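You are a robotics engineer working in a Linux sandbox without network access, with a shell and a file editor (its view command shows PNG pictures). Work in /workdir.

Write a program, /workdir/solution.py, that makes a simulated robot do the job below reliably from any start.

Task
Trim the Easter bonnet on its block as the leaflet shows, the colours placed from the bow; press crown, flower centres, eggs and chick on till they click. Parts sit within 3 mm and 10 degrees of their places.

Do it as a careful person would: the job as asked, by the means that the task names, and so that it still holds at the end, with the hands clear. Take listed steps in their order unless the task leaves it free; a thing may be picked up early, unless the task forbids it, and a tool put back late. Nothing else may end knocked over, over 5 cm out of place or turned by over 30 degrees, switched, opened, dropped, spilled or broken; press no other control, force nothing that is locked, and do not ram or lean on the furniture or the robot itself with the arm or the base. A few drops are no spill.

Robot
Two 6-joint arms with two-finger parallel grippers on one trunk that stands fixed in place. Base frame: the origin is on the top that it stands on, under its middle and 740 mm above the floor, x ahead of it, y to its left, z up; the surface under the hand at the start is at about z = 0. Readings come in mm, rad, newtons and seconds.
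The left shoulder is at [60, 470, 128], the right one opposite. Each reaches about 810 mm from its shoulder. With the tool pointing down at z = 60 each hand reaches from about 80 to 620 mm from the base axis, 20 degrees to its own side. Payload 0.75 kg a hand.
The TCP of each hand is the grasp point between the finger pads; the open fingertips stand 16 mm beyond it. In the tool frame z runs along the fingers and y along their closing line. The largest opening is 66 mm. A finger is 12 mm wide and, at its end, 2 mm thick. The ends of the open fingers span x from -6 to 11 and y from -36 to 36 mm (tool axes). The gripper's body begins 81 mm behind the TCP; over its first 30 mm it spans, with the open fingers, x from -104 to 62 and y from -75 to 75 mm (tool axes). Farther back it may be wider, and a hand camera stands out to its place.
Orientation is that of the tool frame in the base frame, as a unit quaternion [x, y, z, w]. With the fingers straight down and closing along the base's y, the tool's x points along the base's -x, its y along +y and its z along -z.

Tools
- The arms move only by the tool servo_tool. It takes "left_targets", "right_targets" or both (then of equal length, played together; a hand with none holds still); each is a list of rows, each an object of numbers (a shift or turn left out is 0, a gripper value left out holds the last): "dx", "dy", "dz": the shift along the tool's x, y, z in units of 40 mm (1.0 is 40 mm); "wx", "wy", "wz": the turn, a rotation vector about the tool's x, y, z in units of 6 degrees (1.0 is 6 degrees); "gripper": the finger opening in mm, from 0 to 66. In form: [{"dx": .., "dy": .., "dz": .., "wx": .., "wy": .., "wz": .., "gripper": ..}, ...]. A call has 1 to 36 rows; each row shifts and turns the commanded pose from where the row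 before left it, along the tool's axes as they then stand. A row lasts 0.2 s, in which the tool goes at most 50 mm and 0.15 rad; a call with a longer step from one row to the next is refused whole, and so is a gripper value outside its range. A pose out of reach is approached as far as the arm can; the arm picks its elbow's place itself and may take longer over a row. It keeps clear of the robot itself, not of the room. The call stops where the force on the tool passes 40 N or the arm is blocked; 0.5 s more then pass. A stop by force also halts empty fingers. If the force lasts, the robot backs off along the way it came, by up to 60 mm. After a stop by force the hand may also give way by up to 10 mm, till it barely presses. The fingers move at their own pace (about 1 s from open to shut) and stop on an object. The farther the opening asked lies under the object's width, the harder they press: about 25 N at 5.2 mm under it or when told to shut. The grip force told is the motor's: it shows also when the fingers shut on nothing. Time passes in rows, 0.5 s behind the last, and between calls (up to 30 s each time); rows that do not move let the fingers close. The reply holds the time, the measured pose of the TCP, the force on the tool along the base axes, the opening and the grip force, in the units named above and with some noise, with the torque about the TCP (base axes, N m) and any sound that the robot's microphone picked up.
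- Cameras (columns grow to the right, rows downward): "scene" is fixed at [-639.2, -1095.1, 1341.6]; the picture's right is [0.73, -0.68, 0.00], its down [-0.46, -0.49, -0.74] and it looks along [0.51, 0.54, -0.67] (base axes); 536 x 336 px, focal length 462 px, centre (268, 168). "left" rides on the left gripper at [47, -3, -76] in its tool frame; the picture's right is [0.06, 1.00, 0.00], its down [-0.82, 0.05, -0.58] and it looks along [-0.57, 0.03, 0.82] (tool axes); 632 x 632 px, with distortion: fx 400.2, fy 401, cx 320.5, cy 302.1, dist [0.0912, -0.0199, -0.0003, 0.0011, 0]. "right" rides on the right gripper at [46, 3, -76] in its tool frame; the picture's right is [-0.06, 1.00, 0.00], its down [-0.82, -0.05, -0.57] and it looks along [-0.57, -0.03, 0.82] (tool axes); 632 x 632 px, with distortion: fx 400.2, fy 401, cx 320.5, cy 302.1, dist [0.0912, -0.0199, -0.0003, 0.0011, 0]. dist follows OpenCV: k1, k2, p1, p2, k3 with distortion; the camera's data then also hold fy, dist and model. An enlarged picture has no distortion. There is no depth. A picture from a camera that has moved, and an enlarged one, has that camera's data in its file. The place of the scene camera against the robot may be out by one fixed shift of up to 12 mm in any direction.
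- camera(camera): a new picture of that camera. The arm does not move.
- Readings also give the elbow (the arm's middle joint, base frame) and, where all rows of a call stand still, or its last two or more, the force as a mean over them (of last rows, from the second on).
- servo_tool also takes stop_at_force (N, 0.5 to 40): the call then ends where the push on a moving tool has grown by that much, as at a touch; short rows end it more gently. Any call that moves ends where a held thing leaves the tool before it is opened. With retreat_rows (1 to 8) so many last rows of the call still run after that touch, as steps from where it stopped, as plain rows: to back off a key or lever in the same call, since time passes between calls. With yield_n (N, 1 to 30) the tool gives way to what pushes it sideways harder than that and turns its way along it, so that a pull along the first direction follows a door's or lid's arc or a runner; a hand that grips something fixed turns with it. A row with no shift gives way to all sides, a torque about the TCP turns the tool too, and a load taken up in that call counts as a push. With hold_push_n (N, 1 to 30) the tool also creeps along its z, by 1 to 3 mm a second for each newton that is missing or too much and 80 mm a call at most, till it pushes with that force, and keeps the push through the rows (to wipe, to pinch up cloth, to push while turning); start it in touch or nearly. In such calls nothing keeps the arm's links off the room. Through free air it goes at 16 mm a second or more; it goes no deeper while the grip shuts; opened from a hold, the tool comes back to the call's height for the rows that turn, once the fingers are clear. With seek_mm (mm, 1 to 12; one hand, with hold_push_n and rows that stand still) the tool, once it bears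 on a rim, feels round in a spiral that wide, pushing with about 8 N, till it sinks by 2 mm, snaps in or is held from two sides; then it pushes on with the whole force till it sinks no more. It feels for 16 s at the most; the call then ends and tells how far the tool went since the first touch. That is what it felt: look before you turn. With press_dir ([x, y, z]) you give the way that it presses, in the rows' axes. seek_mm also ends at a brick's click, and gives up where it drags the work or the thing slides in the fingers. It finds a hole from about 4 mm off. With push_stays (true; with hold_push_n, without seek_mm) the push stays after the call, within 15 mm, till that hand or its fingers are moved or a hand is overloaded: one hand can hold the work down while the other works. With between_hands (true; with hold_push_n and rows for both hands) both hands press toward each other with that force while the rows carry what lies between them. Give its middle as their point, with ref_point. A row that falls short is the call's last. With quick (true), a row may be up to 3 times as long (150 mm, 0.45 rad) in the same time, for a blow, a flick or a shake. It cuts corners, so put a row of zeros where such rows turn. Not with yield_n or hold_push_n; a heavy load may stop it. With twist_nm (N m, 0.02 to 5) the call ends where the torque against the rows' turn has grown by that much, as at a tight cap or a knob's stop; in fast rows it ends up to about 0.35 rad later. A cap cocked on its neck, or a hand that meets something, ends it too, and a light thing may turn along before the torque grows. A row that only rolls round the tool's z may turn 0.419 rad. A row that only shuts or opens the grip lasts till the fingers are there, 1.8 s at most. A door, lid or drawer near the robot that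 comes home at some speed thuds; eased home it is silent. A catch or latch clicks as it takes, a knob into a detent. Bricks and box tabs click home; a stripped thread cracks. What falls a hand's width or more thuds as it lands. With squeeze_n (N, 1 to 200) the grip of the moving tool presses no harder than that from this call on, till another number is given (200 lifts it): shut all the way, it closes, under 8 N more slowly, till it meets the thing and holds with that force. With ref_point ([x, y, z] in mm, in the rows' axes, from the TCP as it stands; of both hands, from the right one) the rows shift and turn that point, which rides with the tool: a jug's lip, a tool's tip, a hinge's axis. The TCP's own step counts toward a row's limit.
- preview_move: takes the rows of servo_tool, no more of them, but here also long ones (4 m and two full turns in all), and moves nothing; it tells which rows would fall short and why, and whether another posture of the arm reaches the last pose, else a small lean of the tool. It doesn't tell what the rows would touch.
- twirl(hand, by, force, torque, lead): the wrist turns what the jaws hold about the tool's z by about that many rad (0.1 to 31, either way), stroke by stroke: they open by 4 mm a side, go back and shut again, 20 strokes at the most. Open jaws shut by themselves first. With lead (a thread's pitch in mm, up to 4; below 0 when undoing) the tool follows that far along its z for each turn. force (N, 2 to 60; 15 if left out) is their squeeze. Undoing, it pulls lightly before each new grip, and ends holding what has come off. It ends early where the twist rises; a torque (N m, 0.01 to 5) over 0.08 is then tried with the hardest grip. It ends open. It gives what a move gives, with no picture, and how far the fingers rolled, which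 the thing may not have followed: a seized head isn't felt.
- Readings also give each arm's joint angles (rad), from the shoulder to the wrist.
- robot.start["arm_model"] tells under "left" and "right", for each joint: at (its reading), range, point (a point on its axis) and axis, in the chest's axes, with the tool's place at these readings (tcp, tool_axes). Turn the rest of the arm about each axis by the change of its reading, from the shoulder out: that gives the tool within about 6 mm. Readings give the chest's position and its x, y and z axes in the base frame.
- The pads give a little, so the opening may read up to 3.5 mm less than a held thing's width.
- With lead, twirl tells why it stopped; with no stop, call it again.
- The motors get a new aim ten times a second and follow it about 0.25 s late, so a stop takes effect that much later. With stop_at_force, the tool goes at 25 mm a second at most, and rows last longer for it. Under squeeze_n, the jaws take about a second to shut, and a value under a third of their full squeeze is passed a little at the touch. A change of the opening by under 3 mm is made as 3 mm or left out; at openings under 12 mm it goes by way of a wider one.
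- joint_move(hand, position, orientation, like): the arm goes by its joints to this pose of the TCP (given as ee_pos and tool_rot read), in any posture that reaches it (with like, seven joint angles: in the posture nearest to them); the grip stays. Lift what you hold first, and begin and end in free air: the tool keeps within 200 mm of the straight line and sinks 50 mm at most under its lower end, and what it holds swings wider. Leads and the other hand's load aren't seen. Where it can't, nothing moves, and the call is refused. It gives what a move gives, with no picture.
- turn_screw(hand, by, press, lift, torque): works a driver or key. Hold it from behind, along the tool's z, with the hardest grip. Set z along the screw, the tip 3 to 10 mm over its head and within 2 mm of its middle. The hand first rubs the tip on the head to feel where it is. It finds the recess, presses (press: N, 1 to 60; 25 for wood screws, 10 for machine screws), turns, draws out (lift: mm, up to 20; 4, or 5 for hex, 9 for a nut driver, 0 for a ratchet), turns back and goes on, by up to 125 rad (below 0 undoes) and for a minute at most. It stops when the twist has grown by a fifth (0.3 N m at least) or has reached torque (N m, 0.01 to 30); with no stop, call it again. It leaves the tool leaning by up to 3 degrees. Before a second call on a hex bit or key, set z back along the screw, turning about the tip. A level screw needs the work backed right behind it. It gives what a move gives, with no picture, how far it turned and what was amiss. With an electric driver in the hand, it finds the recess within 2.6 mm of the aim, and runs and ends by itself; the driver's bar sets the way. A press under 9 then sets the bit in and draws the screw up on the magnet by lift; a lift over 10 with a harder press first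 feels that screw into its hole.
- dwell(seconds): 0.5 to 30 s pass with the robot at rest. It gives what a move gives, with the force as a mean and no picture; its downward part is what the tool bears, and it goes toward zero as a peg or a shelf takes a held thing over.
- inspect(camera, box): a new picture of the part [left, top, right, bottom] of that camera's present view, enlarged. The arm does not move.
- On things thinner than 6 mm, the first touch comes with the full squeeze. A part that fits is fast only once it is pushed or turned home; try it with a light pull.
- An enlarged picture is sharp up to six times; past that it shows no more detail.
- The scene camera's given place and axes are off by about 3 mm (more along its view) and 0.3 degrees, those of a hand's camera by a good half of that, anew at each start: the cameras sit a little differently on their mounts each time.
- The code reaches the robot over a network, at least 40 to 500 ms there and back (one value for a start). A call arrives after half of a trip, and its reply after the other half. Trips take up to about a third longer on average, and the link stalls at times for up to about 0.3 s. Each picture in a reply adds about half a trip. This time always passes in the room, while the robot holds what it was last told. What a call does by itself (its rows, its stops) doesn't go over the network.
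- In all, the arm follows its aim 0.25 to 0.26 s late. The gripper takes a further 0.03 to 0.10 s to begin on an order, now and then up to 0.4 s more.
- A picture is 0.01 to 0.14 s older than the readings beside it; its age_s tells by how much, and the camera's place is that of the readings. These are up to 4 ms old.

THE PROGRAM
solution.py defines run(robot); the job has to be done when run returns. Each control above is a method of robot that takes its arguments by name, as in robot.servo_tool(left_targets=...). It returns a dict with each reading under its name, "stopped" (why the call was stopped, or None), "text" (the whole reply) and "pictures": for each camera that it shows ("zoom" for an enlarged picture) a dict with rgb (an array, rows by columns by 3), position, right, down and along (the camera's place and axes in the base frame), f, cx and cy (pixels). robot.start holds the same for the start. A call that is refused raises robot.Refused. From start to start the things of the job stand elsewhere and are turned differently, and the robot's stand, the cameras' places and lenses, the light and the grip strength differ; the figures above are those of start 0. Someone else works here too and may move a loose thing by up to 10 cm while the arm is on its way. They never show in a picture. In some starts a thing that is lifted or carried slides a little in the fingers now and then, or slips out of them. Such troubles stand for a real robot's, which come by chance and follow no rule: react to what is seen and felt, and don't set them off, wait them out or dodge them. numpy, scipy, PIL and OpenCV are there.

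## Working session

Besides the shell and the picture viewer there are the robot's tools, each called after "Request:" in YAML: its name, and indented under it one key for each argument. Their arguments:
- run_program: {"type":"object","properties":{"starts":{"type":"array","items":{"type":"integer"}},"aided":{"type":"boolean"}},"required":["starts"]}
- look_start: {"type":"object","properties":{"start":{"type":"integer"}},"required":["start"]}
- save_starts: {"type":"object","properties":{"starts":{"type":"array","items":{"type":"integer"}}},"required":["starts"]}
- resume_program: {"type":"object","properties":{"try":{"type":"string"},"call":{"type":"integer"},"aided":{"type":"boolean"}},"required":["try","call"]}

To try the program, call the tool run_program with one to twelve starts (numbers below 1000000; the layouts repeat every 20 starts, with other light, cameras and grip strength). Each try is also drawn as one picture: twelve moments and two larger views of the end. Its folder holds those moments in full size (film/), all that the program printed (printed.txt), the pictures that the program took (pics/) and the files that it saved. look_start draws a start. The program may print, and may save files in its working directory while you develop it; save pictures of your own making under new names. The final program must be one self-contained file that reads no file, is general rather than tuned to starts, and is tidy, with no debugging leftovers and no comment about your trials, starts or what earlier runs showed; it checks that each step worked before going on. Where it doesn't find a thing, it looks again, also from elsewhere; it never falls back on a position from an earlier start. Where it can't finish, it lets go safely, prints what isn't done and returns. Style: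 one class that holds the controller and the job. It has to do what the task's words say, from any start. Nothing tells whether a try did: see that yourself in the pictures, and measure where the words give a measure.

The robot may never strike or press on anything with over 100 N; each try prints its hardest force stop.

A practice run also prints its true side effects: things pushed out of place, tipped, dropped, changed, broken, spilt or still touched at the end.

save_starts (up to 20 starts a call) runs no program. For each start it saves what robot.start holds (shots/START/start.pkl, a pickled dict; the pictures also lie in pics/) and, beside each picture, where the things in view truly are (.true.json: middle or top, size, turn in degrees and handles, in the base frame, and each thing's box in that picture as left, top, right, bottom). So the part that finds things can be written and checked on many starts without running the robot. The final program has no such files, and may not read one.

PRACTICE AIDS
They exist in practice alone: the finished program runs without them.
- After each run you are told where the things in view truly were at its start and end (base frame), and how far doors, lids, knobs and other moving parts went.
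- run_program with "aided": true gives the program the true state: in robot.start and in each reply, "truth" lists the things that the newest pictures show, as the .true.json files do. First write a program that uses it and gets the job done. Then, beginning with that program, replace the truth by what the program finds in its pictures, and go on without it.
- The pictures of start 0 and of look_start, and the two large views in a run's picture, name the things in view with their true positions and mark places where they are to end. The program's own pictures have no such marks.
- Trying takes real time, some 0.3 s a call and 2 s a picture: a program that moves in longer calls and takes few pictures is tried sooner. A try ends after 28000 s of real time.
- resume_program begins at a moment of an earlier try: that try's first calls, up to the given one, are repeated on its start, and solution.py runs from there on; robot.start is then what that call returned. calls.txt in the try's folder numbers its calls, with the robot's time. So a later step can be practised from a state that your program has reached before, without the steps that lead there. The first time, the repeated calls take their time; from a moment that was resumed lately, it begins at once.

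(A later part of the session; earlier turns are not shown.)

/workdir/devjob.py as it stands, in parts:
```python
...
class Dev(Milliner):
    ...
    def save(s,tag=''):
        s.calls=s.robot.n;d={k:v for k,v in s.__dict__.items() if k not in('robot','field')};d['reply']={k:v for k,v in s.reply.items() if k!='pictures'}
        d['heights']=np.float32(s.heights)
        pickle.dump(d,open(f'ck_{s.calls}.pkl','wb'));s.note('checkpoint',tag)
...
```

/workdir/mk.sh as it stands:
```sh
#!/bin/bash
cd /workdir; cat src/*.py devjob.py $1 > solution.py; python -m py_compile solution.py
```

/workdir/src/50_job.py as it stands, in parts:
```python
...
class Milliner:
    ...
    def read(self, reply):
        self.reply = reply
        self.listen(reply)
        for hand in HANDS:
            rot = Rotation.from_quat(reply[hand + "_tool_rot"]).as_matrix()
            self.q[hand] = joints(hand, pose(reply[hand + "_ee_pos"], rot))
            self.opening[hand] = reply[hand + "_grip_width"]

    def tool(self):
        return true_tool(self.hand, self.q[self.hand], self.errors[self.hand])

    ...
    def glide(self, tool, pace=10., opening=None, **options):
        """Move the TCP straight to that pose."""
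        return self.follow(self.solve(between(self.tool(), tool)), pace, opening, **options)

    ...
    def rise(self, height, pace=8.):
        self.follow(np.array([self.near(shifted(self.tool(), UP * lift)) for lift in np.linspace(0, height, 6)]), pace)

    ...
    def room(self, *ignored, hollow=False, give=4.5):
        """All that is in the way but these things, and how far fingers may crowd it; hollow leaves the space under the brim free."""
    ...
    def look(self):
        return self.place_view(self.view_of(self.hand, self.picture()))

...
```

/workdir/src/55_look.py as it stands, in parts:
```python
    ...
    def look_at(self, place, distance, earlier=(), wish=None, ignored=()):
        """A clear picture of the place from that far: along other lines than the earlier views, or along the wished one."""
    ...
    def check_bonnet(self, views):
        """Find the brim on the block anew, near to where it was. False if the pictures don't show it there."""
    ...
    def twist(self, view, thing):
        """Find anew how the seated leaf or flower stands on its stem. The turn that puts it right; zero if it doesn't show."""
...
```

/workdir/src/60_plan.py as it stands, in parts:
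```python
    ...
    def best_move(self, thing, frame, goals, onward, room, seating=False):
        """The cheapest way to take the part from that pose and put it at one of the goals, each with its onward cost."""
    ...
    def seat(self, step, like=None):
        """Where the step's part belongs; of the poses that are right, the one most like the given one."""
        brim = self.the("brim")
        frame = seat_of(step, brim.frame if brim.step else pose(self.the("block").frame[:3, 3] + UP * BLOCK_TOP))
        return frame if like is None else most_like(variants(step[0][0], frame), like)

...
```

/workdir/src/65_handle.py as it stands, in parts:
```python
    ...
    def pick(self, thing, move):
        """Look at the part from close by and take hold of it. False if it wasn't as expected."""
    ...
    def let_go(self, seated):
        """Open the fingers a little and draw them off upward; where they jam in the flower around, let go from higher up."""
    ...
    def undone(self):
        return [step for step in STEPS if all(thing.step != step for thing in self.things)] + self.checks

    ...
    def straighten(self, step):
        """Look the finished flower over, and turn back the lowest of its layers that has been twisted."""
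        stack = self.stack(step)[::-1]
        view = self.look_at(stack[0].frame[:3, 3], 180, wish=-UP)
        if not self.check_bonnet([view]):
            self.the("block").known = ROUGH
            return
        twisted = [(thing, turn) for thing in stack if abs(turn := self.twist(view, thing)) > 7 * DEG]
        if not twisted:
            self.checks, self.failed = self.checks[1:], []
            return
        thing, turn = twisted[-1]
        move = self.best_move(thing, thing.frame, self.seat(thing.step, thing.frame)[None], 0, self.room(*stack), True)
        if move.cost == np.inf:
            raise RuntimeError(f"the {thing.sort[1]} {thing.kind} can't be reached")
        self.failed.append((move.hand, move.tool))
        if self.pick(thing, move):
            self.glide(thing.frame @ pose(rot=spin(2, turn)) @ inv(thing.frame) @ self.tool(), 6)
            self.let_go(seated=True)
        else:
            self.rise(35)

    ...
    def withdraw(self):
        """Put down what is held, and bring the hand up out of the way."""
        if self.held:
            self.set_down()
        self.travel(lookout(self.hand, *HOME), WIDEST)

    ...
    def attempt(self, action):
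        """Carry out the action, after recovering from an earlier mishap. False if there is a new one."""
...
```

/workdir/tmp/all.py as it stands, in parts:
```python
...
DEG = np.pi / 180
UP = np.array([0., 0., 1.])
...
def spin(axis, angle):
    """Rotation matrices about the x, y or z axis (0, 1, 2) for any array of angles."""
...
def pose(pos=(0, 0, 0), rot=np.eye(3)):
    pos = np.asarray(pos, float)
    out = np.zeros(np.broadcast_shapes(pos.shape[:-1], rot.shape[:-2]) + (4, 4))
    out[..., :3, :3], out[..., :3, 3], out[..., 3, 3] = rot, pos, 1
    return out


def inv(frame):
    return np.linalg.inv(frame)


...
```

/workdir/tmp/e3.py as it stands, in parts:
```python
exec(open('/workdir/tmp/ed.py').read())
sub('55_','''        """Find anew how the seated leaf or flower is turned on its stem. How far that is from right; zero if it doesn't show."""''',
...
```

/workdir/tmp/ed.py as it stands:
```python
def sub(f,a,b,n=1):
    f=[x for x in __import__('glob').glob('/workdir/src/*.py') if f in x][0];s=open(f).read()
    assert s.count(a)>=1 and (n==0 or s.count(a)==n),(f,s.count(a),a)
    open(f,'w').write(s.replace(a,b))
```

```bash
cd /workdir; cat src/55_look.py
```

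```text
    def isolate(self, view, thing, placed=True):
        """The picture without the things that could be taken for this one by their colour, nor those in front of it."""
        brim, crown = self.the("brim"), self.the("crown")
        others = [other for other in self.things if other is not thing and other is not brim and other.known != LOST]
        alike = [other for other in others if is_colour(LABEL[other.sort[1]], thing.sort[1])]
        if thing.kind == "egg":
            alike = [other for other in alike if placed and not rides(thing, other)]
        if placed and thing.sort[1] not in ("white", "blue", "lilac"):
            view = altered(view, label=np.where(view.shadow, np.uint8(LABEL["table"]), view.label))
        masked = self.without(view, alike + [other for other in others if placed and screens(other, thing, view)])
        if thing.kind == "nest" and brim.step:
            masked.label = np.where(silhouette(view, RIM, brim.frame), view.label, masked.label)
        if thing.kind == "band" and crown.step:
            hide(masked, CROWN_HEAD, crown.frame)
        if placed and thing.kind != "block" and middle(thing.kind, thing.frame)[2] < 30:
            hide(masked, RIM if brim.step else BLOCK_FACE, shifted(self.the("block").frame, UP * (BLOCK_TOP - 2)))
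        return masked

    def look_at(self, place, distance, earlier=(), wish=None, ignored=()):
        """A clear picture of the place from that far: along other lines than the earlier views, or along the wished one."""
        room, hollow, options = self.room(), self.room(*ignored, hollow=True), []
        leans, rolls = np.meshgrid(np.arange(-30, 46, 15) * DEG, np.arange(-150, 151, 25) * DEG)
        for hand in HANDS:
            rot = downward(heading(place - SHOULDER[hand]), leans.ravel()) @ spin(2, rolls.ravel())
            sight = rot @ unit(np.array([-0.4, 0, 1]))
            tools = pose(place - sight * distance - rot @ self.mounts[hand][:3, 3], rot)
            q = self.solve(tools, hand)
            rays = place - sight[:, None, None] * np.arange(12, 100, 8)[:, None, None]
            blocked = np.clip((10 - clearance(hollow, rays)) / 8, 0, 1)
            cost = norm((q - self.q[hand]) * [1.5, 1.5, 1, 0.5, 0.5, 0.35]) + 3 * (hand != self.hand) + 1.5 * blocked.sum(1)
            cost += 0.2 / np.maximum(self.leeway(q, hand), 0.01) + 6 * np.maximum(sight[:, 2] + 0.8, 0)
            cost += sum(10 * np.maximum(0.7 - norm(sight - unit(place - view.frame[:3, 3])), 0) for view in earlier)
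            cost += 0 if wish is None else 10 * norm(sight - unit(wish))
            able = (self.leeway(q, hand) > 0.08) & (leeway_in(room, tools, hand_balls(WIDEST)) > 12)
            options += [(cost[k], hand, q[k]) for k in np.flatnonzero(able)]
        if not options and distance < 300:
            return self.look_at(place, distance + 50, earlier, wish, ignored)
        if options:
            _, hand, q = min(options, key=lambda option: option[0])
            self.use(hand)
            self.travel(q, WIDEST)
        return self.look()

    def refit(self, thing):
        """Find the resting thing anew from here, about as it was. False if it isn't seen so."""
        view, form, colour = self.isolate(self.look(), thing), SHAPES[thing.kind], thing.sort[1]
        starts = [thing.frame, search(view, form, colour, [thing.frame], 8)[1][0]]
        fits = [fit([view], form, colour, start, [4, 4, 1.2, 0.02, 0.02, 0.05], (12, 6, 4, 2.5, 2)) for start in starts]
        best = max((judge([view], thing.sort, found) for found in fits), key=lambda found: found.quality)
        self.note("refit", thing.kind, best.share, best.filled, gap(best.frame, thing.frame) * [1, 1, 1, 57, 57, 57], best.shown, round(tilt(best.frame) / DEG))
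        self.show(view, (thing.kind, best.frame))
        least = 0.33 if thing.kind in CUPS and lean_of(view.tool) > 0.45 else 0.5
        if best.quality < max(0.25, least - 0.1 * len(self.failed)):
            return False
        if not self.failed and belied(view, thing.kind, best.frame):
            return False
        thing.frame = best.frame
        return True

    def borne(self, thing, frame):
        """Whether the part can rest in that pose: not in the air, the table or a seated part, nor on the leaflet's page."""
        place, low = middle(thing.kind, frame), levels(thing.kind, frame).min()
        fall = min(low, clearance(self.room(thing), np.r_[place[:2], low][None]))
        taken = any(other.step and other.sort == thing.sort and norm(middle(other.kind, other.frame) - place) < 12
                    for other in self.things)
        return low > -12 and fall < 15 and not taken and self.heights[cell_of(place + [23, 0, 0])] <= CLUTTER_HEIGHT

    def inspect(self, thing, least=0.35):
        """Look at the thing from two sides, to learn just how it lies. False if it isn't there."""
        form, place, views = SHAPES[thing.kind], middle(thing.kind, thing.frame), []
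        for _ in range(2):
            view = self.look_at(place, 135 + 1.4 * form.radius, views, ignored=[thing])
            views.append(self.isolate(view, thing))
        found = examine(views, thing.sort, np.r_[place[:2], max(levels(thing.kind, thing.frame).min(), 0)], 28, tumbled=True)
        if found:
            self.note("inspect", thing.sort, found.share, found.filled, found.quality, middle(thing.kind, found.frame), round(tilt(found.frame) / DEG), levels(thing.kind, found.frame).min())
            for view in views:
                self.show(view, (thing.kind, found.frame))
        if not found or found.quality < least or not self.borne(thing, found.frame):
            return False
        thing.frame, thing.known = found.frame, SURE
        if thing.kind == "chick" and tilt(thing.frame) < 0.4:
            self.face(thing, views)
        return True

    def face(self, chick, views):
        """Learn which way the standing chick looks, from a picture of its face."""
        for _ in range(4):
            view, frame = max(views, key=lambda view: toward_beak(view, chick.frame)[1]), chick.frame
            for slack in (0.01, 0.01, 0.06):
                frame, clearness = toward_beak(view, frame)
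                frame = fit([view], SHAPES["chick"], "gold", frame, [3, 3, 0.7, slack, slack, 0.001], (6, 4, 2.5, 2)).frame
            chick.frame, head = frame, carry(frame, HEAD[None])[0]
            self.note("face", len(views), clearness, heading(chick.frame[:3, 0]) / DEG, tilt(frame) / DEG)
            self.show(view, ("chick", chick.frame))
            if clearness > 0.35 and unit(view.frame[:3, 3] - head) @ frame[:3, 0] > 0.2:
                break
            earlier, wish = ([], -UP - 0.7 * frame[:3, 0]) if clearness > 0.2 else (views, None)
            views.append(self.look_at(head, 140, earlier, wish, [chick]))

    def sweep(self, place):
        """Pictures of the table round the place, then under the bonnet's brim, then all over."""
        views, block = [], self.the("block").frame[:3, 3]
        for _ in range(3):
            views.append(self.look_at(place, 290, views))
            yield views[-1]
        for way in circle(1, 0, 5):
            yield self.look_at(block + 85 * way + 20 * UP, 220, wish=-way - UP)
        for hand in sorted(HANDS, key=lambda hand: hand != self.hand):
            for where in LOOKOUTS:
                self.use(hand)
                self.travel(lookout(hand, *where), WIDEST)
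                yield self.look()

    def locate(self, thing):
        """Make sure of how the thing lies; if it isn't where it was, search for it."""
        if thing.known != LOST and self.inspect(thing):
            return
        thing.known, thing.sweeps, tried = LOST, thing.sweeps + 1, []
        sorts = [sort for sort in COUNT if sort[1] == thing.sort[1]]
        for view in self.sweep(np.r_[thing.frame[:2, 3], 20]):
            sightings = spot(self.isolate(view, thing, False), sorts, 0, True, self.the("block").frame[:3, 3])
            self.note("sweep", thing.sort, *[(found.sort[0], round(found.quality, 2), middle(found.sort[0], found.frame).round(), round(tilt(found.frame) / DEG)) for found in sightings])
            self.show(view, *[(found.sort[0], found.frame) for found in sightings])
            for found in sorted(sightings, key=lambda found: -found.quality):
                before = sum(clash(found, other) for other in tried)
                if found.sort == thing.sort and self.borne(thing, found.frame) and before < 3:
                    thing.frame = found.frame
                    if self.inspect(thing, 0.32 - 0.07 * before * (thing.kind != "egg")):
                        return self.unmap(thing)
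                    tried.append(found)
        raise RuntimeError(f"the {thing.sort[1]} {thing.kind} is nowhere to be seen")

    def unmap(self, thing):
        """Take the thing off the map, if it was put down there as clutter."""
        form, place = SHAPES[thing.kind], middle(thing.kind, thing.frame)
        if self.heights[cell_of(place)] == CLUTTER_HEIGHT:
            paint(self.heights, circle(form.radius + form.height, 0, at=place), levels(thing.kind, thing.frame).min(), np.minimum)
            self.field = distance_field(self.heights)

    def check_hold(self, view):
        """Find anew how the part sits in the fingers."""
        thing, local = self.held, altered(view, frame=self.mounts[self.hand])
        form, colour = SHAPES[thing.kind], thing.sort[1]
        if thing.kind in SOFT:
            form = squashed(form, thing.hold[1, :3], min(1, (self.opening[self.hand] + 1.7) / thing.width))

        def fitted(start, slack):
            return judge([local], thing.sort, fit([local], form, colour, start, slack, (12, 6, 4, 2.5, 2)), form)

        fits = [fitted(thing.hold, [2, 0.7, 1, 0.02, 0.08, 0.05])]
        if fits[0].quality < 0.8 * thing.hold_quality:
            pivot = pose(FINGERTIP - UP * 5)
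            swung = pivot @ pose(rot=spin(1, np.arange(-70, 71, 10) * DEG)) @ inv(pivot) @ thing.hold
            scores, starts = map(np.concatenate, zip(*(search(local, form, colour, [start], 10) for start in swung)))
            fits += [fitted(start, [4, 0.7, 4, 0.05, 0.15, 0.1]) for start in starts[np.argsort(-scores)[:4]]]
            self.note("searched")
        found = max(fits, key=lambda found: found.quality)
        self.note("hold", found.share, found.filled, gap(found.frame, thing.hold) * [1, 1, 1, 57, 57, 57], self.opening[self.hand])
        self.show(view, (form, view.tool @ found.frame))
        seen = self.opening[self.hand] > 0.4 * thing.width and found.filled > 0.35 and found.share > 0.3
        swung = thing.kind == "brim" and angle_between(found.frame, thing.hold) > 0.12
        if seen:
            thing.hold, thing.hold_quality = found.frame, found.quality
        if swung or not seen:
            thing.known = ROUGH
            raise RuntimeError("the part isn't in the fingers as it was")

    def move_bonnet(self, frame):
        """Take that for the brim's pose, and so for that of the block and all that sits on it."""
        self.the("brim").frame = frame
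        self.the("block").frame = pose(frame[:3, 3] * [1, 1, 0])
        for thing in self.things:
            if thing.step:
                thing.frame = self.seat(thing.step)

    def check_bonnet(self, views):
        """Find the brim on the block anew, near to where it was. False if the pictures don't show it there."""
        brim, held = self.the("brim"), [self.held] if self.held else []
        on_top = [thing for thing in self.things if thing.step and thing is not brim]
        frame = standing([*brim.frame[:2, 3], BLOCK_TOP], heading(brim.frame[:3, 0]))
        masked = [self.without(view, on_top + held) for view in views]
        rim = fit(masked, RIM, "straw", frame, BRIM_SLACK, (16, 8, 4, 2))
        form, frame = trimmed(brim, on_top), standing([*rim.frame[:2, 3], BLOCK_TOP], heading(frame[:3, 0]))
        masked = [self.without(view, [thing for thing in on_top if thing.kind in ("centre", "chick")] + held) for view in views]
        frame = frame @ pose(rot=spin(2, brim_turn(masked, form, frame)))
        found = fit(masked, form, "straw", frame, BRIM_SLACK, (6, 3, 2, 2))
        self.note("bonnet", rim.share, rim.points, gap(found.frame, brim.frame) * [1, 1, 1, 57, 57, 57], found.frame[2, 3])
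        self.show(views[-1], (form, found.frame), *([(self.held.kind, views[-1].tool @ self.held.hold)] if self.held else []))
        if rim.share > 0.4:
            self.move_bonnet(found.frame)
        return rim.share > 0.4

    def review(self):
        """Make sure of where the block stands, and of where the bow of the brim on it points."""
        block, brim, views = self.the("block"), self.the("brim"), []
        if not brim.step:
            return self.locate(block)
        for _ in range(5):
            view = self.look_at(brim.frame[:3, 3], 270, views)
            views.append(view)
            level = standing([*brim.frame[:2, 3], BLOCK_TOP], heading(brim.frame[:3, 0]))
            starts = level, search(view, RIM, "straw", [level], 110)[1][0]
            rim = max((fit([view], RIM, "straw", start, BRIM_SLACK, (24, 12, 6, 3, 2)) for start in starts), key=lambda rim: rim.points)
            frame = toward_bow(view, rim.frame)
            self.note("review", rim.share, rim.points, frame is not None and gap(frame, brim.frame) * [1, 1, 1, 57, 57, 57])
            if frame is not None and rim.share > 0.3:
                self.move_bonnet(frame)
                if self.check_bonnet([view]):
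                    block.known = SURE
                    return
        if not self.the("crown").step:
            brim.step, brim.known = None, LOST
        raise RuntimeError("the brim and its bow aren't to be seen on the block")

    def in_place(self, thing, step):
        """Whether the part is where the step wants it, or needs only to be pressed down."""
        off = gap(thing.frame, self.seat(step, thing.frame))
        twisted = thing.kind in (*CUPS, "chick") and abs(off[5]) > min(5 + len(self.failed), 8) * DEG
        self.note("in_place", thing.kind, off * [1, 1, 1, 57, 57, 57])
        return (norm(off[:2]) < 4 and -4 < off[2] < (8 if thing.kind in CLICKING else 3)
                and tilt(thing.frame) < 8 * DEG and not twisted)

    def check_seat(self, thing, step):
        """Whether the part that was just let go is seen to sit in its place."""
        view, seat = self.look(), self.seat(step, thing.frame)
        if not self.check_bonnet([self.without(view, [thing])]):
            return False
        view = self.isolate(view, thing)
        found = fit([view], SHAPES[thing.kind], thing.sort[1], seat, [3, 3, 1.5, 0.05, 0.05, 0.2], (12, 6, 4, 2.5, 2))
        self.note("seat", thing.kind, judge([view], thing.sort, found).share, found.filled)
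        self.show(view, (thing.kind, found.frame))
        thing.frame = found.frame
        seen = judge([view], thing.sort, found).quality > 0.45 and not belied(view, thing.kind, found.frame)
        return seen and self.in_place(thing, step)

    def twist(self, view, thing):
        """Find anew how the seated leaf or flower stands on its stem. The turn that puts it right; zero if it doesn't show."""
        view, form, colour, seat = self.isolate(view, thing), SHAPES[thing.kind], thing.sort[1], self.seat(thing.step)
        starts = seat @ pose(rot=spin(2, np.arange(-25, 30, 10) * DEG))
        fits = [fit([view], form, colour, start, [2, 2, 1, 0.02, 0.02, 0.3], (8, 4, 2.5, 2)) for start in starts]
        found = max((judge([view], thing.sort, found) for found in fits), key=lambda found: found.quality)
        self.note("twist", thing.sort, found.share, found.filled, found.points, wrap(gap(found.frame, seat)[5], np.pi / 3) / DEG)
        self.show(view, (thing.kind, found.frame))
        if found.quality < 0.4:
            return 0.
        thing.frame = found.frame
        return wrap(gap(seat, found.frame)[5], np.pi / 3)

    def check_below(self, view, step):
        """Make sure that the part is still there on which this step's part is to lie."""
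        for thing in self.stack(step)[-1:]:
            share = coloured(self.without(view, [self.held]), thing.sort, thing.frame)
            self.note("below", thing.sort, share)
            if share is not None and share < 0.15:
                thing.step, thing.known = None, LOST
                raise RuntimeError(f"the {thing.sort[1]} {thing.kind} is gone from its place")
```

```bash
cd /workdir; python - <<'E'
exec(open('tmp/ed.py').read())
sub('65_','''        twisted = [(thing, turn) for thing in stack if abs(turn := self.twist(view, thing)) > 7 * DEG]''','''        twisted = [(thing, back) for thing in stack if abs(back := self.twist(view, thing)) > 7 * DEG]''')
sub('65_','''        thing, turn = twisted[-1]''','''        thing, back = twisted[-1]''')
sub('65_','''pose(rot=spin(2, turn)) @ inv''','''pose(rot=spin(2, back)) @ inv''')
E
ls runs/069_start29/ck_*; tail -5 runs/069_start29/calls.txt
cat > exp/k3.py <<'E'
def truth(m):
    b=[t for t in m.robot.truth if 'brim' in t['name']]
    print('TRUTH',[(t['name'],round(t['centre'][2],1),round((t['yaw']-b[0]['yaw'])%60,1) if b else None,t['tilt']) for t in m.robot.truth if any(k in t['name'] for k in('flower','leaf','leaves','centre'))])
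def run(robot):
    m=Dev(robot,'/workdir/runs/069_start29/ck_1484.pkl');m.robot.cap=robot.start['time_s']+500
    try:
        while m.undone():
            m.attempt(m.advance);truth(m)
        m.withdraw();m.save('end')
    except Cap: pass
    except Exception: print(traceback.format_exc())
E
./mk.sh exp/k3.py; cat tmp/tw.py; tail -c 3600 runs/069_start29/printed.txt | cut -c1-200 | tail -8
```

```text
runs/069_start29/ck_1017.pkl
runs/069_start29/ck_1111.pkl
runs/069_start29/ck_120.pkl
runs/069_start29/ck_1211.pkl
runs/069_start29/ck_1243.pkl
runs/069_start29/ck_1484.pkl
runs/069_start29/ck_153.pkl
runs/069_start29/ck_188.pkl
runs/069_start29/ck_219.pkl
runs/069_start29/ck_253.pkl
runs/069_start29/ck_286.pkl
runs/069_start29/ck_321.pkl
runs/069_start29/ck_353.pkl
runs/069_start29/ck_385.pkl
runs/069_start29/ck_437.pkl
runs/069_start29/ck_476.pkl
runs/069_start29/ck_54.pkl
runs/069_start29/ck_543.pkl
runs/069_start29/ck_610.pkl
runs/069_start29/ck_710.pkl
runs/069_start29/ck_85.pkl
1482 3080.8 s servo_tool
1483 3082.1 s servo_tool
1484 3084.5 s servo_tool
1485 3090.8 s servo_tool
1486 3090.9 s camera
import sys,glob,pickle,numpy as np
run=f'/workdir/runs/{sys.argv[1]}';last=None
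for n in sorted(int(f.split('_')[-1][:-4]) for f in glob.glob(run+'/v_*.pkl')):
    T=pickle.load(open(f'{run}/v_{n}.pkl','rb'))['truth'] or []
    b=[t for t in T if 'brim' in t['name']]
    if not b or b[0]['centre'][2]<50: continue
    b=b[0];out={}
    for t in T:
        o=np.subtract(t['centre'],b['centre']);a=(np.degrees(np.arctan2(o[1],o[0]))-b['yaw']+90)%360;r=np.hypot(*o[:2])
        if any(k in t['name'] for k in('large','small','leaf')) and abs(r-66)<4 and 47<t['centre'][2]<61:
            out[round(a/20)*20,t['name'].split()[0][:3]]=round((t['yaw']-b['yaw']-(30 if 'large' in t['name'] else 0)+30)%60-30)
    last=last or {}
    if any(k not in last or abs(last[k]-v)>1 for k,v in out.items()): print(n,b['yaw'],{k:v for k,v in sorted(out.items()) if k not in last or abs(last[k]-v)>1});last.update(out)
[1479 3078s l] press [-0.49  0.89 -0.19] [-0.8, 1.5, 9.7]
[1480 3079s l] press [-0.19  0.59 -0.18] [2.2, -0.3, 13.8]
[1481 3080s l] press [ 0.01  0.69 -0.19] [-2.0, 2.4, 13.7]
  [1482] TEXT ['heard: snap'] ['heard']
[1482 3081s l] press [-0.08  1.19 -1.1 ] [-1.9, 2.7, 13.9]
[1484 3084s l] DONE (('chick', 'gold'), None)
[1484 3084s l] checkpoint 
                                                                                                                                                                                                        
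```

Request:
resume_program:
  try: "069_start29"
  call: 1484
  aided: true

```text
start 29: the program ran to its end; ended at 3214 s after 50 calls; force stops 0; side effects: none; picture: runs/070_start29/film.png
truly, at the start (base frame, mm): wooden hat block middle [319.0, 23.0, 34.0], turned -96.0 degrees; bonnet brim middle [151.0, 236.0, 13.0], turned 172.0 degrees; lilac hatband middle [321.0, 207.0, 7.0], turned 48.0 degrees; yarn nest middle [426.0, 386.0, 7.0], turned 77.0 degrees; felt leaf ring middle [144.0, 66.0, 6.0], turned -104.0 degrees; large pink flower middle [44.0, -112.0, 9.0], turned -96.0 degrees; small purple flower middle [206.0, -276.0, 9.0], turned 21.0 degrees; felt leaf ring middle [102.0, -30.0, 6.0], turned 88.0 degrees; large lilac flower middle [390.0, -233.0, 9.0], turned -32.0 degrees; small white flower middle [278.0, -256.0, 9.0], turned -132.0 degrees; felt leaf ring middle [234.0, -361.0, 6.0], turned 33.0 degrees; large purple flower middle [358.0, -125.0, 9.0], turned 80.0 degrees; small pink flower middle [336.0, -362.0, 9.0], turned -37.0 degrees; bonnet crown middle [487.0, 83.0, 26.0], turned -83.0 degrees; felt chick middle [376.0, 470.0, 12.0], turned 122.0 degrees; flower centre middle [499.0, 292.0, 8.0], turned -49.0 degrees
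truly, at the end (base frame, mm): bonnet brim middle [301.0, 86.0, 53.0], turned 176.0 degrees; lilac hatband middle [301.0, 86.0, 50.0], turned 16.0 degrees; yarn nest middle [300.0, 86.0, 86.0], turned 91.0 degrees; felt leaf ring middle [236.0, 102.0, 49.0], turned -124.0 degrees; large pink flower middle [236.0, 102.0, 55.0], turned 146.0 degrees; small purple flower middle [236.0, 102.0, 58.0], turned 116.0 degrees; felt leaf ring middle [347.0, 133.0, 49.0], turned 177.0 degrees; large lilac flower middle [319.0, 23.0, 55.0], turned -34.0 degrees; small white flower middle [319.0, 23.0, 58.0], turned -125.0 degrees; felt leaf ring middle [319.0, 22.0, 49.0], turned 56.0 degrees; large purple flower middle [347.0, 132.0, 55.0], turned 26.0 degrees; small pink flower middle [347.0, 132.0, 58.0], turned 116.0 degrees; bonnet crown middle [301.0, 86.0, 69.0], turned -73.0 degrees; felt chick middle [301.0, 86.0, 103.0], turned -180.0 degrees; flower centre middle [237.0, 102.0, 65.0], turned 71.0 degrees; blue felt egg middle [283.0, 149.0, 60.0], turned -150.0 degrees

[1493 3122s l] twist ('large', 'purple') 0.97 0.98 143.0 15.22
[1493 3122s l] twist ('leaf', 'green') 0.93 0.83 53.0 1.31
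[1496 3132s l] refit large 0.96 0.98 [ 0.13 -1.38 -0.26  0.1   0.38  0.01] 0.93 0
[1499 3139s l] settled 1 [ 0.06  0.34 -1.56]
[1500 3139s l] refit large 0.96 0.98 [ 0.22  0.02 -0.12  0.02 -0.05 -0.02] 0.91 0
[1504 3143s l] refit large 0.93 0.98 [-0.32  0.29 -0.11  0.14 -0.06 -0.07] 0.89 0
[1505 3145s l] gripped large 0.1 49.8 32.9 [-1.   -0.87 -0.02]
TRUTH [('felt leaf ring', 49.0, 0.0, 0), ('large pink flower', 55.0, 30.0, 0), ('small purple flower', 58.0, 0.0, 0), ('felt leaf ring', 49.0, 1.0, 0), ('large lilac flower', 55.0, 29.0, 0), ('small white flower', 58.0, 59.0, 0), ('felt leaf ring', 49.0, 59.0, 0), ('large purple flower', 55.0, 28.0, 0), ('small pink flower', 58.0, 48.0, 0), ('flower centre', 65.0, 15.0, 0)]
[1513 3166s l] bonnet 0.94 80.0 [ 0.23 -1.14 -0.72  0.09  0.    0.96] 40.27
[1513 3166s l] twist ('small', 'pink') 0.97 0.99 89.0 -11.65
[1513 3166s l] twist ('large', 'purple') 0.95 0.98 137.0 -1.6
[1513 3166s l] twist ('leaf', 'green') 0.93 0.89 57.0 1.31
[1516 3176s l] refit small 0.97 0.98 [ 1.21  0.32 -0.28 -0.    0.06  0.13] 0.94 1
[1519 3182s l] settled 1 [ 0.09 -0.29 -0.65]
[1520 3182s l] refit small 0.98 0.99 [ 0.31 -0.24 -0.16  0.1   0.12  0.06] 0.89 0
[1524 3186s l] refit small 0.98 0.99 [-0.23  0.08 -0.53  0.05  0.04  1.73] 0.87 0
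[1525 3187s l] gripped small 0.16 31.7 33.0 [-1.58  0.72  0.24]
TRUTH [('felt leaf ring', 49.0, 0.0, 0), ('large pink flower', 55.0, 30.0, 0), ('small purple flower', 58.0, 0.0, 0), ('felt leaf ring', 49.0, 1.0, 0), ('large lilac flower', 55.0, 30.0, 0), ('small white flower', 58.0, 59.0, 0), ('felt leaf ring', 49.0, 0.0, 0), ('large purple flower', 55.0, 30.0, 0), ('small pink flower', 58.0, 0.0, 0), ('flower centre', 65.0, 15.0, 0)]
[1533 3208s l] bonnet 0.93 77.0 [-0.06 -0.03  0.74  0.02  0.21  0.09] 41.01
[1533 3208s l] twist ('small', 'pink') 0.97 1.0 89.0 0.6
[1533 3208s l] twist ('large', 'purple') 0.97 0.98 141.0 0.34
[1533 3208s l] twist ('leaf', 'green') 0.93 0.89 56.0 1.5
TRUTH [('felt leaf ring', 49.0, 0.0, 0), ('large pink flower', 55.0, 30.0, 0), ('small purple flower', 58.0, 0.0, 0), ('felt leaf ring', 49.0, 1.0, 0), ('large lilac flower', 55.0, 30.0, 0), ('small white flower', 58.0, 59.0, 0), ('felt leaf ring', 49.0, 0.0, 0), ('large purple flower', 55.0, 30.0, 0), ('small pink flower', 58.0, 0.0, 0), ('flower centre', 65.0, 15.0, 0)]
[1534 3214s l] checkpoint end
```

```bash
cd /workdir; cat > exp/k4.py <<'E'
def truth(m):
    b=[t for t in m.robot.truth if 'brim' in t['name']]
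    print('TRUTH',[(t['name'][:9],round(t['centre'][2]),round((t['yaw']-b[0]['yaw'])%60) if b else None) for t in m.robot.truth if any(k in t['name'] for k in('flower','leaf','leaves','centre'))])
def spoil(m,step,kind,by):
    stack=m.stack(step)[::-1];thing=[t for t in stack if t.kind==kind][0]
    view=m.look_at(stack[0].frame[:3,3],180,wish=-UP);m.check_bonnet([view]);m.twist(view,thing)
    move=m.best_move(thing,thing.frame,m.seat(thing.step,thing.frame)[None],0,m.room(*stack),True)
    print('SPOIL',step,kind,move.cost)
    if move.cost<np.inf and m.pick(thing,move):
        m.glide(thing.frame@pose(rot=spin(2,by*DEG))@inv(thing.frame)@m.tool(),6);m.let_go(seated=True)
    else: m.rise(35)
    m.look();truth(m)
def run(robot):
    m=Dev(robot,'/workdir/runs/069_start29/ck_1484.pkl');m.robot.cap=robot.start['time_s']+900
    try:
        spoil(m,m.checks[0],'leaf',16);spoil(m,m.checks[1],'leaf',-20)
        k=0
        while m.undone() and k<20:
            m.attempt(m.advance);truth(m);k+=1
        m.withdraw()
    except Cap: pass
    except Exception: print(traceback.format_exc())
E
./mk.sh exp/k4.py
```

```text
(no output)
```

Request:
resume_program:
  try: "069_start29"
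  call: 1484
  aided: true

```text
start 29: the program ran to its end; ended at 3382 s after 129 calls; force stops 0; side effects: none; picture: runs/071_start29/film.png
truly, at the start (base frame, mm): wooden hat block middle [319.0, 23.0, 34.0], turned -96.0 degrees; bonnet brim middle [151.0, 236.0, 13.0], turned 172.0 degrees; lilac hatband middle [321.0, 207.0, 7.0], turned 48.0 degrees; yarn nest middle [426.0, 386.0, 7.0], turned 77.0 degrees; felt leaf ring middle [144.0, 66.0, 6.0], turned -104.0 degrees; large pink flower middle [44.0, -112.0, 9.0], turned -96.0 degrees; small purple flower middle [206.0, -276.0, 9.0], turned 21.0 degrees; felt leaf ring middle [102.0, -30.0, 6.0], turned 88.0 degrees; large lilac flower middle [390.0, -233.0, 9.0], turned -32.0 degrees; small white flower middle [278.0, -256.0, 9.0], turned -132.0 degrees; felt leaf ring middle [234.0, -361.0, 6.0], turned 33.0 degrees; large purple flower middle [358.0, -125.0, 9.0], turned 80.0 degrees; small pink flower middle [336.0, -362.0, 9.0], turned -37.0 degrees; bonnet crown middle [487.0, 83.0, 26.0], turned -83.0 degrees; felt chick middle [376.0, 470.0, 12.0], turned 122.0 degrees; flower centre middle [499.0, 292.0, 8.0], turned -49.0 degrees
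truly, at the end (base frame, mm): bonnet brim middle [301.0, 85.0, 53.0], turned 171.0 degrees; lilac hatband middle [301.0, 86.0, 50.0], turned 11.0 degrees; yarn nest middle [300.0, 86.0, 86.0], turned 86.0 degrees; felt leaf ring middle [238.0, 107.0, 49.0], turned -130.0 degrees; large pink flower middle [238.0, 107.0, 55.0], turned 140.0 degrees; small purple flower middle [238.0, 106.0, 58.0], turned 109.0 degrees; felt leaf ring middle [350.0, 129.0, 49.0], turned 173.0 degrees; large lilac flower middle [314.0, 21.0, 55.0], turned -38.0 degrees; small white flower middle [314.0, 21.0, 58.0], turned -128.0 degrees; felt leaf ring middle [314.0, 21.0, 49.0], turned 53.0 degrees; large purple flower middle [350.0, 129.0, 55.0], turned 20.0 degrees; small pink flower middle [350.0, 129.0, 58.0], turned 112.0 degrees; bonnet crown middle [301.0, 85.0, 69.0], turned -77.0 degrees; felt chick middle [301.0, 85.0, 103.0], turned 176.0 degrees; flower centre middle [239.0, 106.0, 65.0], turned 67.0 degrees; blue felt egg middle [288.0, 150.0, 60.0], turned -154.0 degrees
] twist ('large', 'lilac') 0.98 0.98 139.0 0.58
[1570 3280s l] twist ('leaf', 'green') 0.95 0.87 56.0 0.84
TRUTH [('felt leaf', 49, 58), ('large pin', 55, 29), ('small pur', 58, 58), ('felt leaf', 49, 1), ('large lil', 55, 31), ('small whi', 58, 0), ('felt leaf', 49, 1), ('large pur', 55, 45), ('small pin', 58, 5), ('flower ce', 65, 15)]
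[1573 3291s l] bonnet 0.95 74.0 [-0.48  1.18  0.54 -0.03 -0.02 -0.31] 40.98
[1573 3291s l] twist ('small', 'pink') 0.97 0.99 89.0 4.62
[1573 3291s l] twist ('large', 'purple') 0.97 0.97 141.0 15.07
[1573 3291s l] twist ('leaf', 'green') 0.95 0.83 55.0 1.23
[1576 3301s l] refit large 0.97 0.99 [ 0.07 -1.11 -0.12 -0.08  0.23  0.02] 0.93 0
[1579 3307s l] settled 1 [ 0.51  0.36 -1.48]
[1580 3307s l] refit large 0.95 0.98 [-0.14  0.03 -0.26  0.12 -0.07  0.01] 0.91 0
[1584 3312s l] refit large 0.94 0.98 [ 0.17 -0.01  0.09  0.02 -0.11 -0.08] 0.89 0
[1585 3314s l] gripped large -0.34 49.8 32.9 [-1.39 -0.32 -0.26]
TRUTH [('felt leaf', 49, 58), ('large pin', 55, 28), ('small pur', 58, 57), ('felt leaf', 49, 1), ('large lil', 55, 31), ('small whi', 58, 0), ('felt leaf', 49, 1), ('large pur', 55, 29), ('small pin', 58, 48)]
[1593 3334s l] bonnet 0.96 77.0 [-0.37 -0.2   0.3   0.03  0.07  0.66] 41.28
[1593 3334s l] twist ('small', 'pink') 0.97 0.99 88.0 -11.23
[1593 3334s l] twist ('large', 'purple') 0.97 0.97 139.0 -1.17
[1593 3334s l] twist ('leaf', 'green') 0.95 0.87 54.0 1.22
[1596 3345s l] refit small 0.97 0.96 [ 1.39 -0.23 -0.18  0.13  0.17 -0.  ] 0.94 0
[1599 3351s l] settled 1 [-0.33  0.3  -1.49]
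[1600 3351s l] refit small 0.98 0.99 [-0.13  0.29 -0.62  0.12 -0.32  0.15] 0.88 0
[1603 3354s l] refit small 0.98 0.98 [ 0.11  0.25  0.18  0.03  0.08 -0.04] 0.86 0
[1604 3356s l] gripped small 0.19 31.7 33.1 [ 0.3  -1.08  0.17]
TRUTH [('felt leaf', 49, 59), ('large pin', 55, 29), ('small pur', 58, 58), ('felt leaf', 49, 2), ('large lil', 55, 31), ('small whi', 58, 1), ('felt leaf', 49, 2), ('large pur', 55, 29), ('small pin', 58, 1), ('flower ce', 65, 16)]
[1612 3376s l] bonnet 0.94 77.0 [ 0.04  0.11  0.17 -0.02 -0.07 -0.12] 41.45
[1612 3376s l] twist ('small', 'pink') 0.97 1.0 87.0 0.32
[1612 3376s l] twist ('large', 'purple') 0.97 0.98 138.0 -1.08
[1612 3376s l] twist ('leaf', 'green') 0.92 0.88 56.0 1.28
TRUTH [('felt leaf', 49, 59), ('large pin', 55, 29), ('small pur', 58, 58), ('felt leaf', 49, 2), ('large lil', 55, 31), ('small whi', 58, 1), ('felt leaf', 49, 2), ('large pur', 55, 29), ('small pin', 58, 1), ('flower ce', 65, 16)]
```

```bash
cd /workdir; head -50 runs/071_start29/printed.txt | cut -c1-260
```

```text
[1487 3096s l] bonnet 0.98 155.0 [-0.45 -0.39 -0.43 -0.04 -0.11  0.07] 40.55
[1487 3096s l] twist ('leaf', 'green') 0.9 0.89 55.0 0.35
SPOIL (('flower', 'pink'), 80) leaf 3.387382633577094
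[1489 3100s l] refit leaf 0.94 0.91 [ 0.07  0.12  0.15  0.02 -0.3   0.05] 0.43 1
[1492 3106s l] settled 1 [-0.5   0.15 -1.32]
[1493 3106s l] refit leaf 0.97 0.89 [-0.22  0.27 -0.04 -0.04  0.31 -0.01] 0.49 0
[1496 3110s l] refit leaf 0.89 0.79 [-0.02  0.01 -0.1  -0.02 -0.09 -0.05] 0.49 0
[1499 3116s l] gripped leaf 0.17 54.0 0.7 [-1.44  1.43 -0.07]
TRUTH [('felt leaf', 49, 18), ('large pin', 55, 48), ('small pur', 58, 17), ('felt leaf', 49, 2), ('large lil', 55, 30), ('small whi', 58, 0), ('felt leaf', 49, 0), ('large pur', 55, 46), ('small pin', 58, 5), ('flower ce', 65, 16)]
[1506 3135s l] bonnet 0.97 116.0 [ 0.82 -0.5   0.02 -0.21  0.07 -1.27] 40.58
[1506 3135s l] twist ('leaf', 'green') 0.95 0.87 60.0 -0.37
SPOIL (('flower', 'lilac'), 200) leaf 3.6336031099387456
[1509 3146s l] refit leaf 0.94 0.87 [-0.59  0.85  0.   -0.18 -0.44 -0.07] 0.46 0
[1512 3152s l] settled 1 [ 0.23  0.55 -0.94]
[1513 3152s l] refit leaf 0.94 0.82 [-0.25  0.31  0.22 -0.06  0.17  0.05] 0.48 0
[1518 3157s l] refit leaf 0.84 0.81 [ 0.12 -0.05 -0.23  0.05 -0.05 -0.04] 0.49 0
[1521 3164s l] gripped leaf 0.73 49.1 1.4 [-0.63 -0.64  1.39]
TRUTH [('felt leaf', 49, 17), ('large pin', 55, 47), ('small pur', 58, 17), ('felt leaf', 49, 1), ('large lil', 55, 11), ('small whi', 58, 41), ('felt leaf', 49, 42), ('large pur', 55, 45), ('flower ce', 65, 30)]
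[1528 3180s l] bonnet 0.98 155.0 [-0.11 -0.27 -0.06  0.22  0.08 -2.55] 40.52
[1528 3180s l] twist ('small', 'purple') 0.97 1.0 86.0 16.82
[1528 3180s l] twist ('large', 'pink') 0.98 0.97 143.0 17.61
[1528 3180s l] twist ('leaf', 'green') 0.92 0.87 55.0 17.3
[1530 3185s l] refit leaf 0.89 0.91 [-0.66 -0.41 -0.07  0.24 -0.19  0.04] 0.43 0
[1533 3191s l] settled 1 [ 0.11 -0.05 -0.87]
[1534 3191s l] refit leaf 0.91 0.91 [ 0.36  0.08  0.29 -0.02 -0.24  0.08] 0.45 0
[1537 3194s l] refit leaf 0.84 0.83 [-0.26  0.18  0.08  0.06 -0.17 -0.02] 0.47 1
[1540 3201s l] gripped leaf -0.16 48.3 2.8 [-1.27 -0.64  0.91]
TRUTH [('felt leaf', 49, 58), ('large pin', 55, 29), ('small pur', 58, 58), ('felt leaf', 49, 1), ('large lil', 55, 12), ('small whi', 58, 41), ('felt leaf', 49, 42), ('large pur', 55, 45), ('small pin', 58, 5), ('flower ce', 65, 15)]
[1546 3216s l] bonnet 0.97 149.0 [-0.31  0.55  0.03  0.01  0.    1.23] 40.55
[1546 3216s l] twist ('small', 'purple') 0.97 1.0 86.0 -2.43
[1546 3216s l] twist ('large', 'pink') 0.98 0.97 139.0 -1.45
[1546 3216s l] twist ('leaf', 'green') 0.88 0.89 51.0 -1.98
TRUTH [('felt leaf', 49, 58), ('large pin', 55, 29), ('small pur', 58, 58), ('felt leaf', 49, 1), ('large lil', 55, 12), ('small whi', 58, 41), ('felt leaf', 49, 42), ('large pur', 55, 45), ('flower ce', 65, 15), ('flower ce', 65, 30)]
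[1549 3228s l] bonnet 0.98 135.0 [ 1.15 -0.94 -0.2   0.07  0.19 -0.03] 40.35
[1549 3228s l] twist ('small', 'white') 0.97 0.99 86.0 -18.85
[1549 3228s l] twist ('large', 'lilac') 0.98 0.98 135.0 -18.36
[1549 3228s l] twist ('leaf', 'green') 0.93 0.88 56.0 -18.16
[1552 3241s l] refit leaf 0.95 0.85 [-0.77  0.91  0.08 -0.06 -0.16  0.04] 0.46 0
[1555 3247s l] settled 1 [ 0.53 -0.24 -0.29]
[1556 3247s l] refit leaf 0.91 0.82 [-0.27 -0.04  0.09  0.03 -0.18  0.01] 0.49 0
[1560 3252s l] refit leaf 0.84 0.81 [ 0.21  0.14  0.03 -0.22  0.21 -0.07] 0.49 0
[1563 3258s l] gripped leaf -0.2 52.5 1.7 [-1.46  0.73  0.05]
TRUTH [('felt leaf', 49, 58), ('large pin', 55, 29), ('small pur', 58, 58), ('large lil', 55, 31), ('small whi', 58, 0), ('felt leaf', 49, 1), ('flower ce', 65, 30)]
[1570 3280s l] bonnet 0.97 114.0 [-0.28 -0.81  0.08 -0.13 -0.16 -0.75] 40.43
[1570 3280s l] twist ('small', 'white') 0.97 0.99 86.0 -0.25
[1570 3280s l] twist ('large', 'lilac') 0.98 0.98 139.0 0.58
[1570 3280s l] twist ('leaf', 'green') 0.95 0.87 56.0 0.84
TRUTH [('felt leaf', 49, 58), ('large pin', 55, 29), ('small pur', 58, 58), ('felt leaf', 49, 1), ('large lil', 55, 31), ('small whi', 58, 0), ('felt leaf', 49, 1), ('large pur', 55, 45), ('small pin', 58, 5), ('flower ce', 65, 15)]
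[1573 3291s l] bonnet 0.95 74.0 [-0.48  1.18  0.54 -0.03 -0.02 -0.31] 40.98
[1573 3291s l] twist ('small', 'pink') 0.97 0.99 89.0 4.62
```

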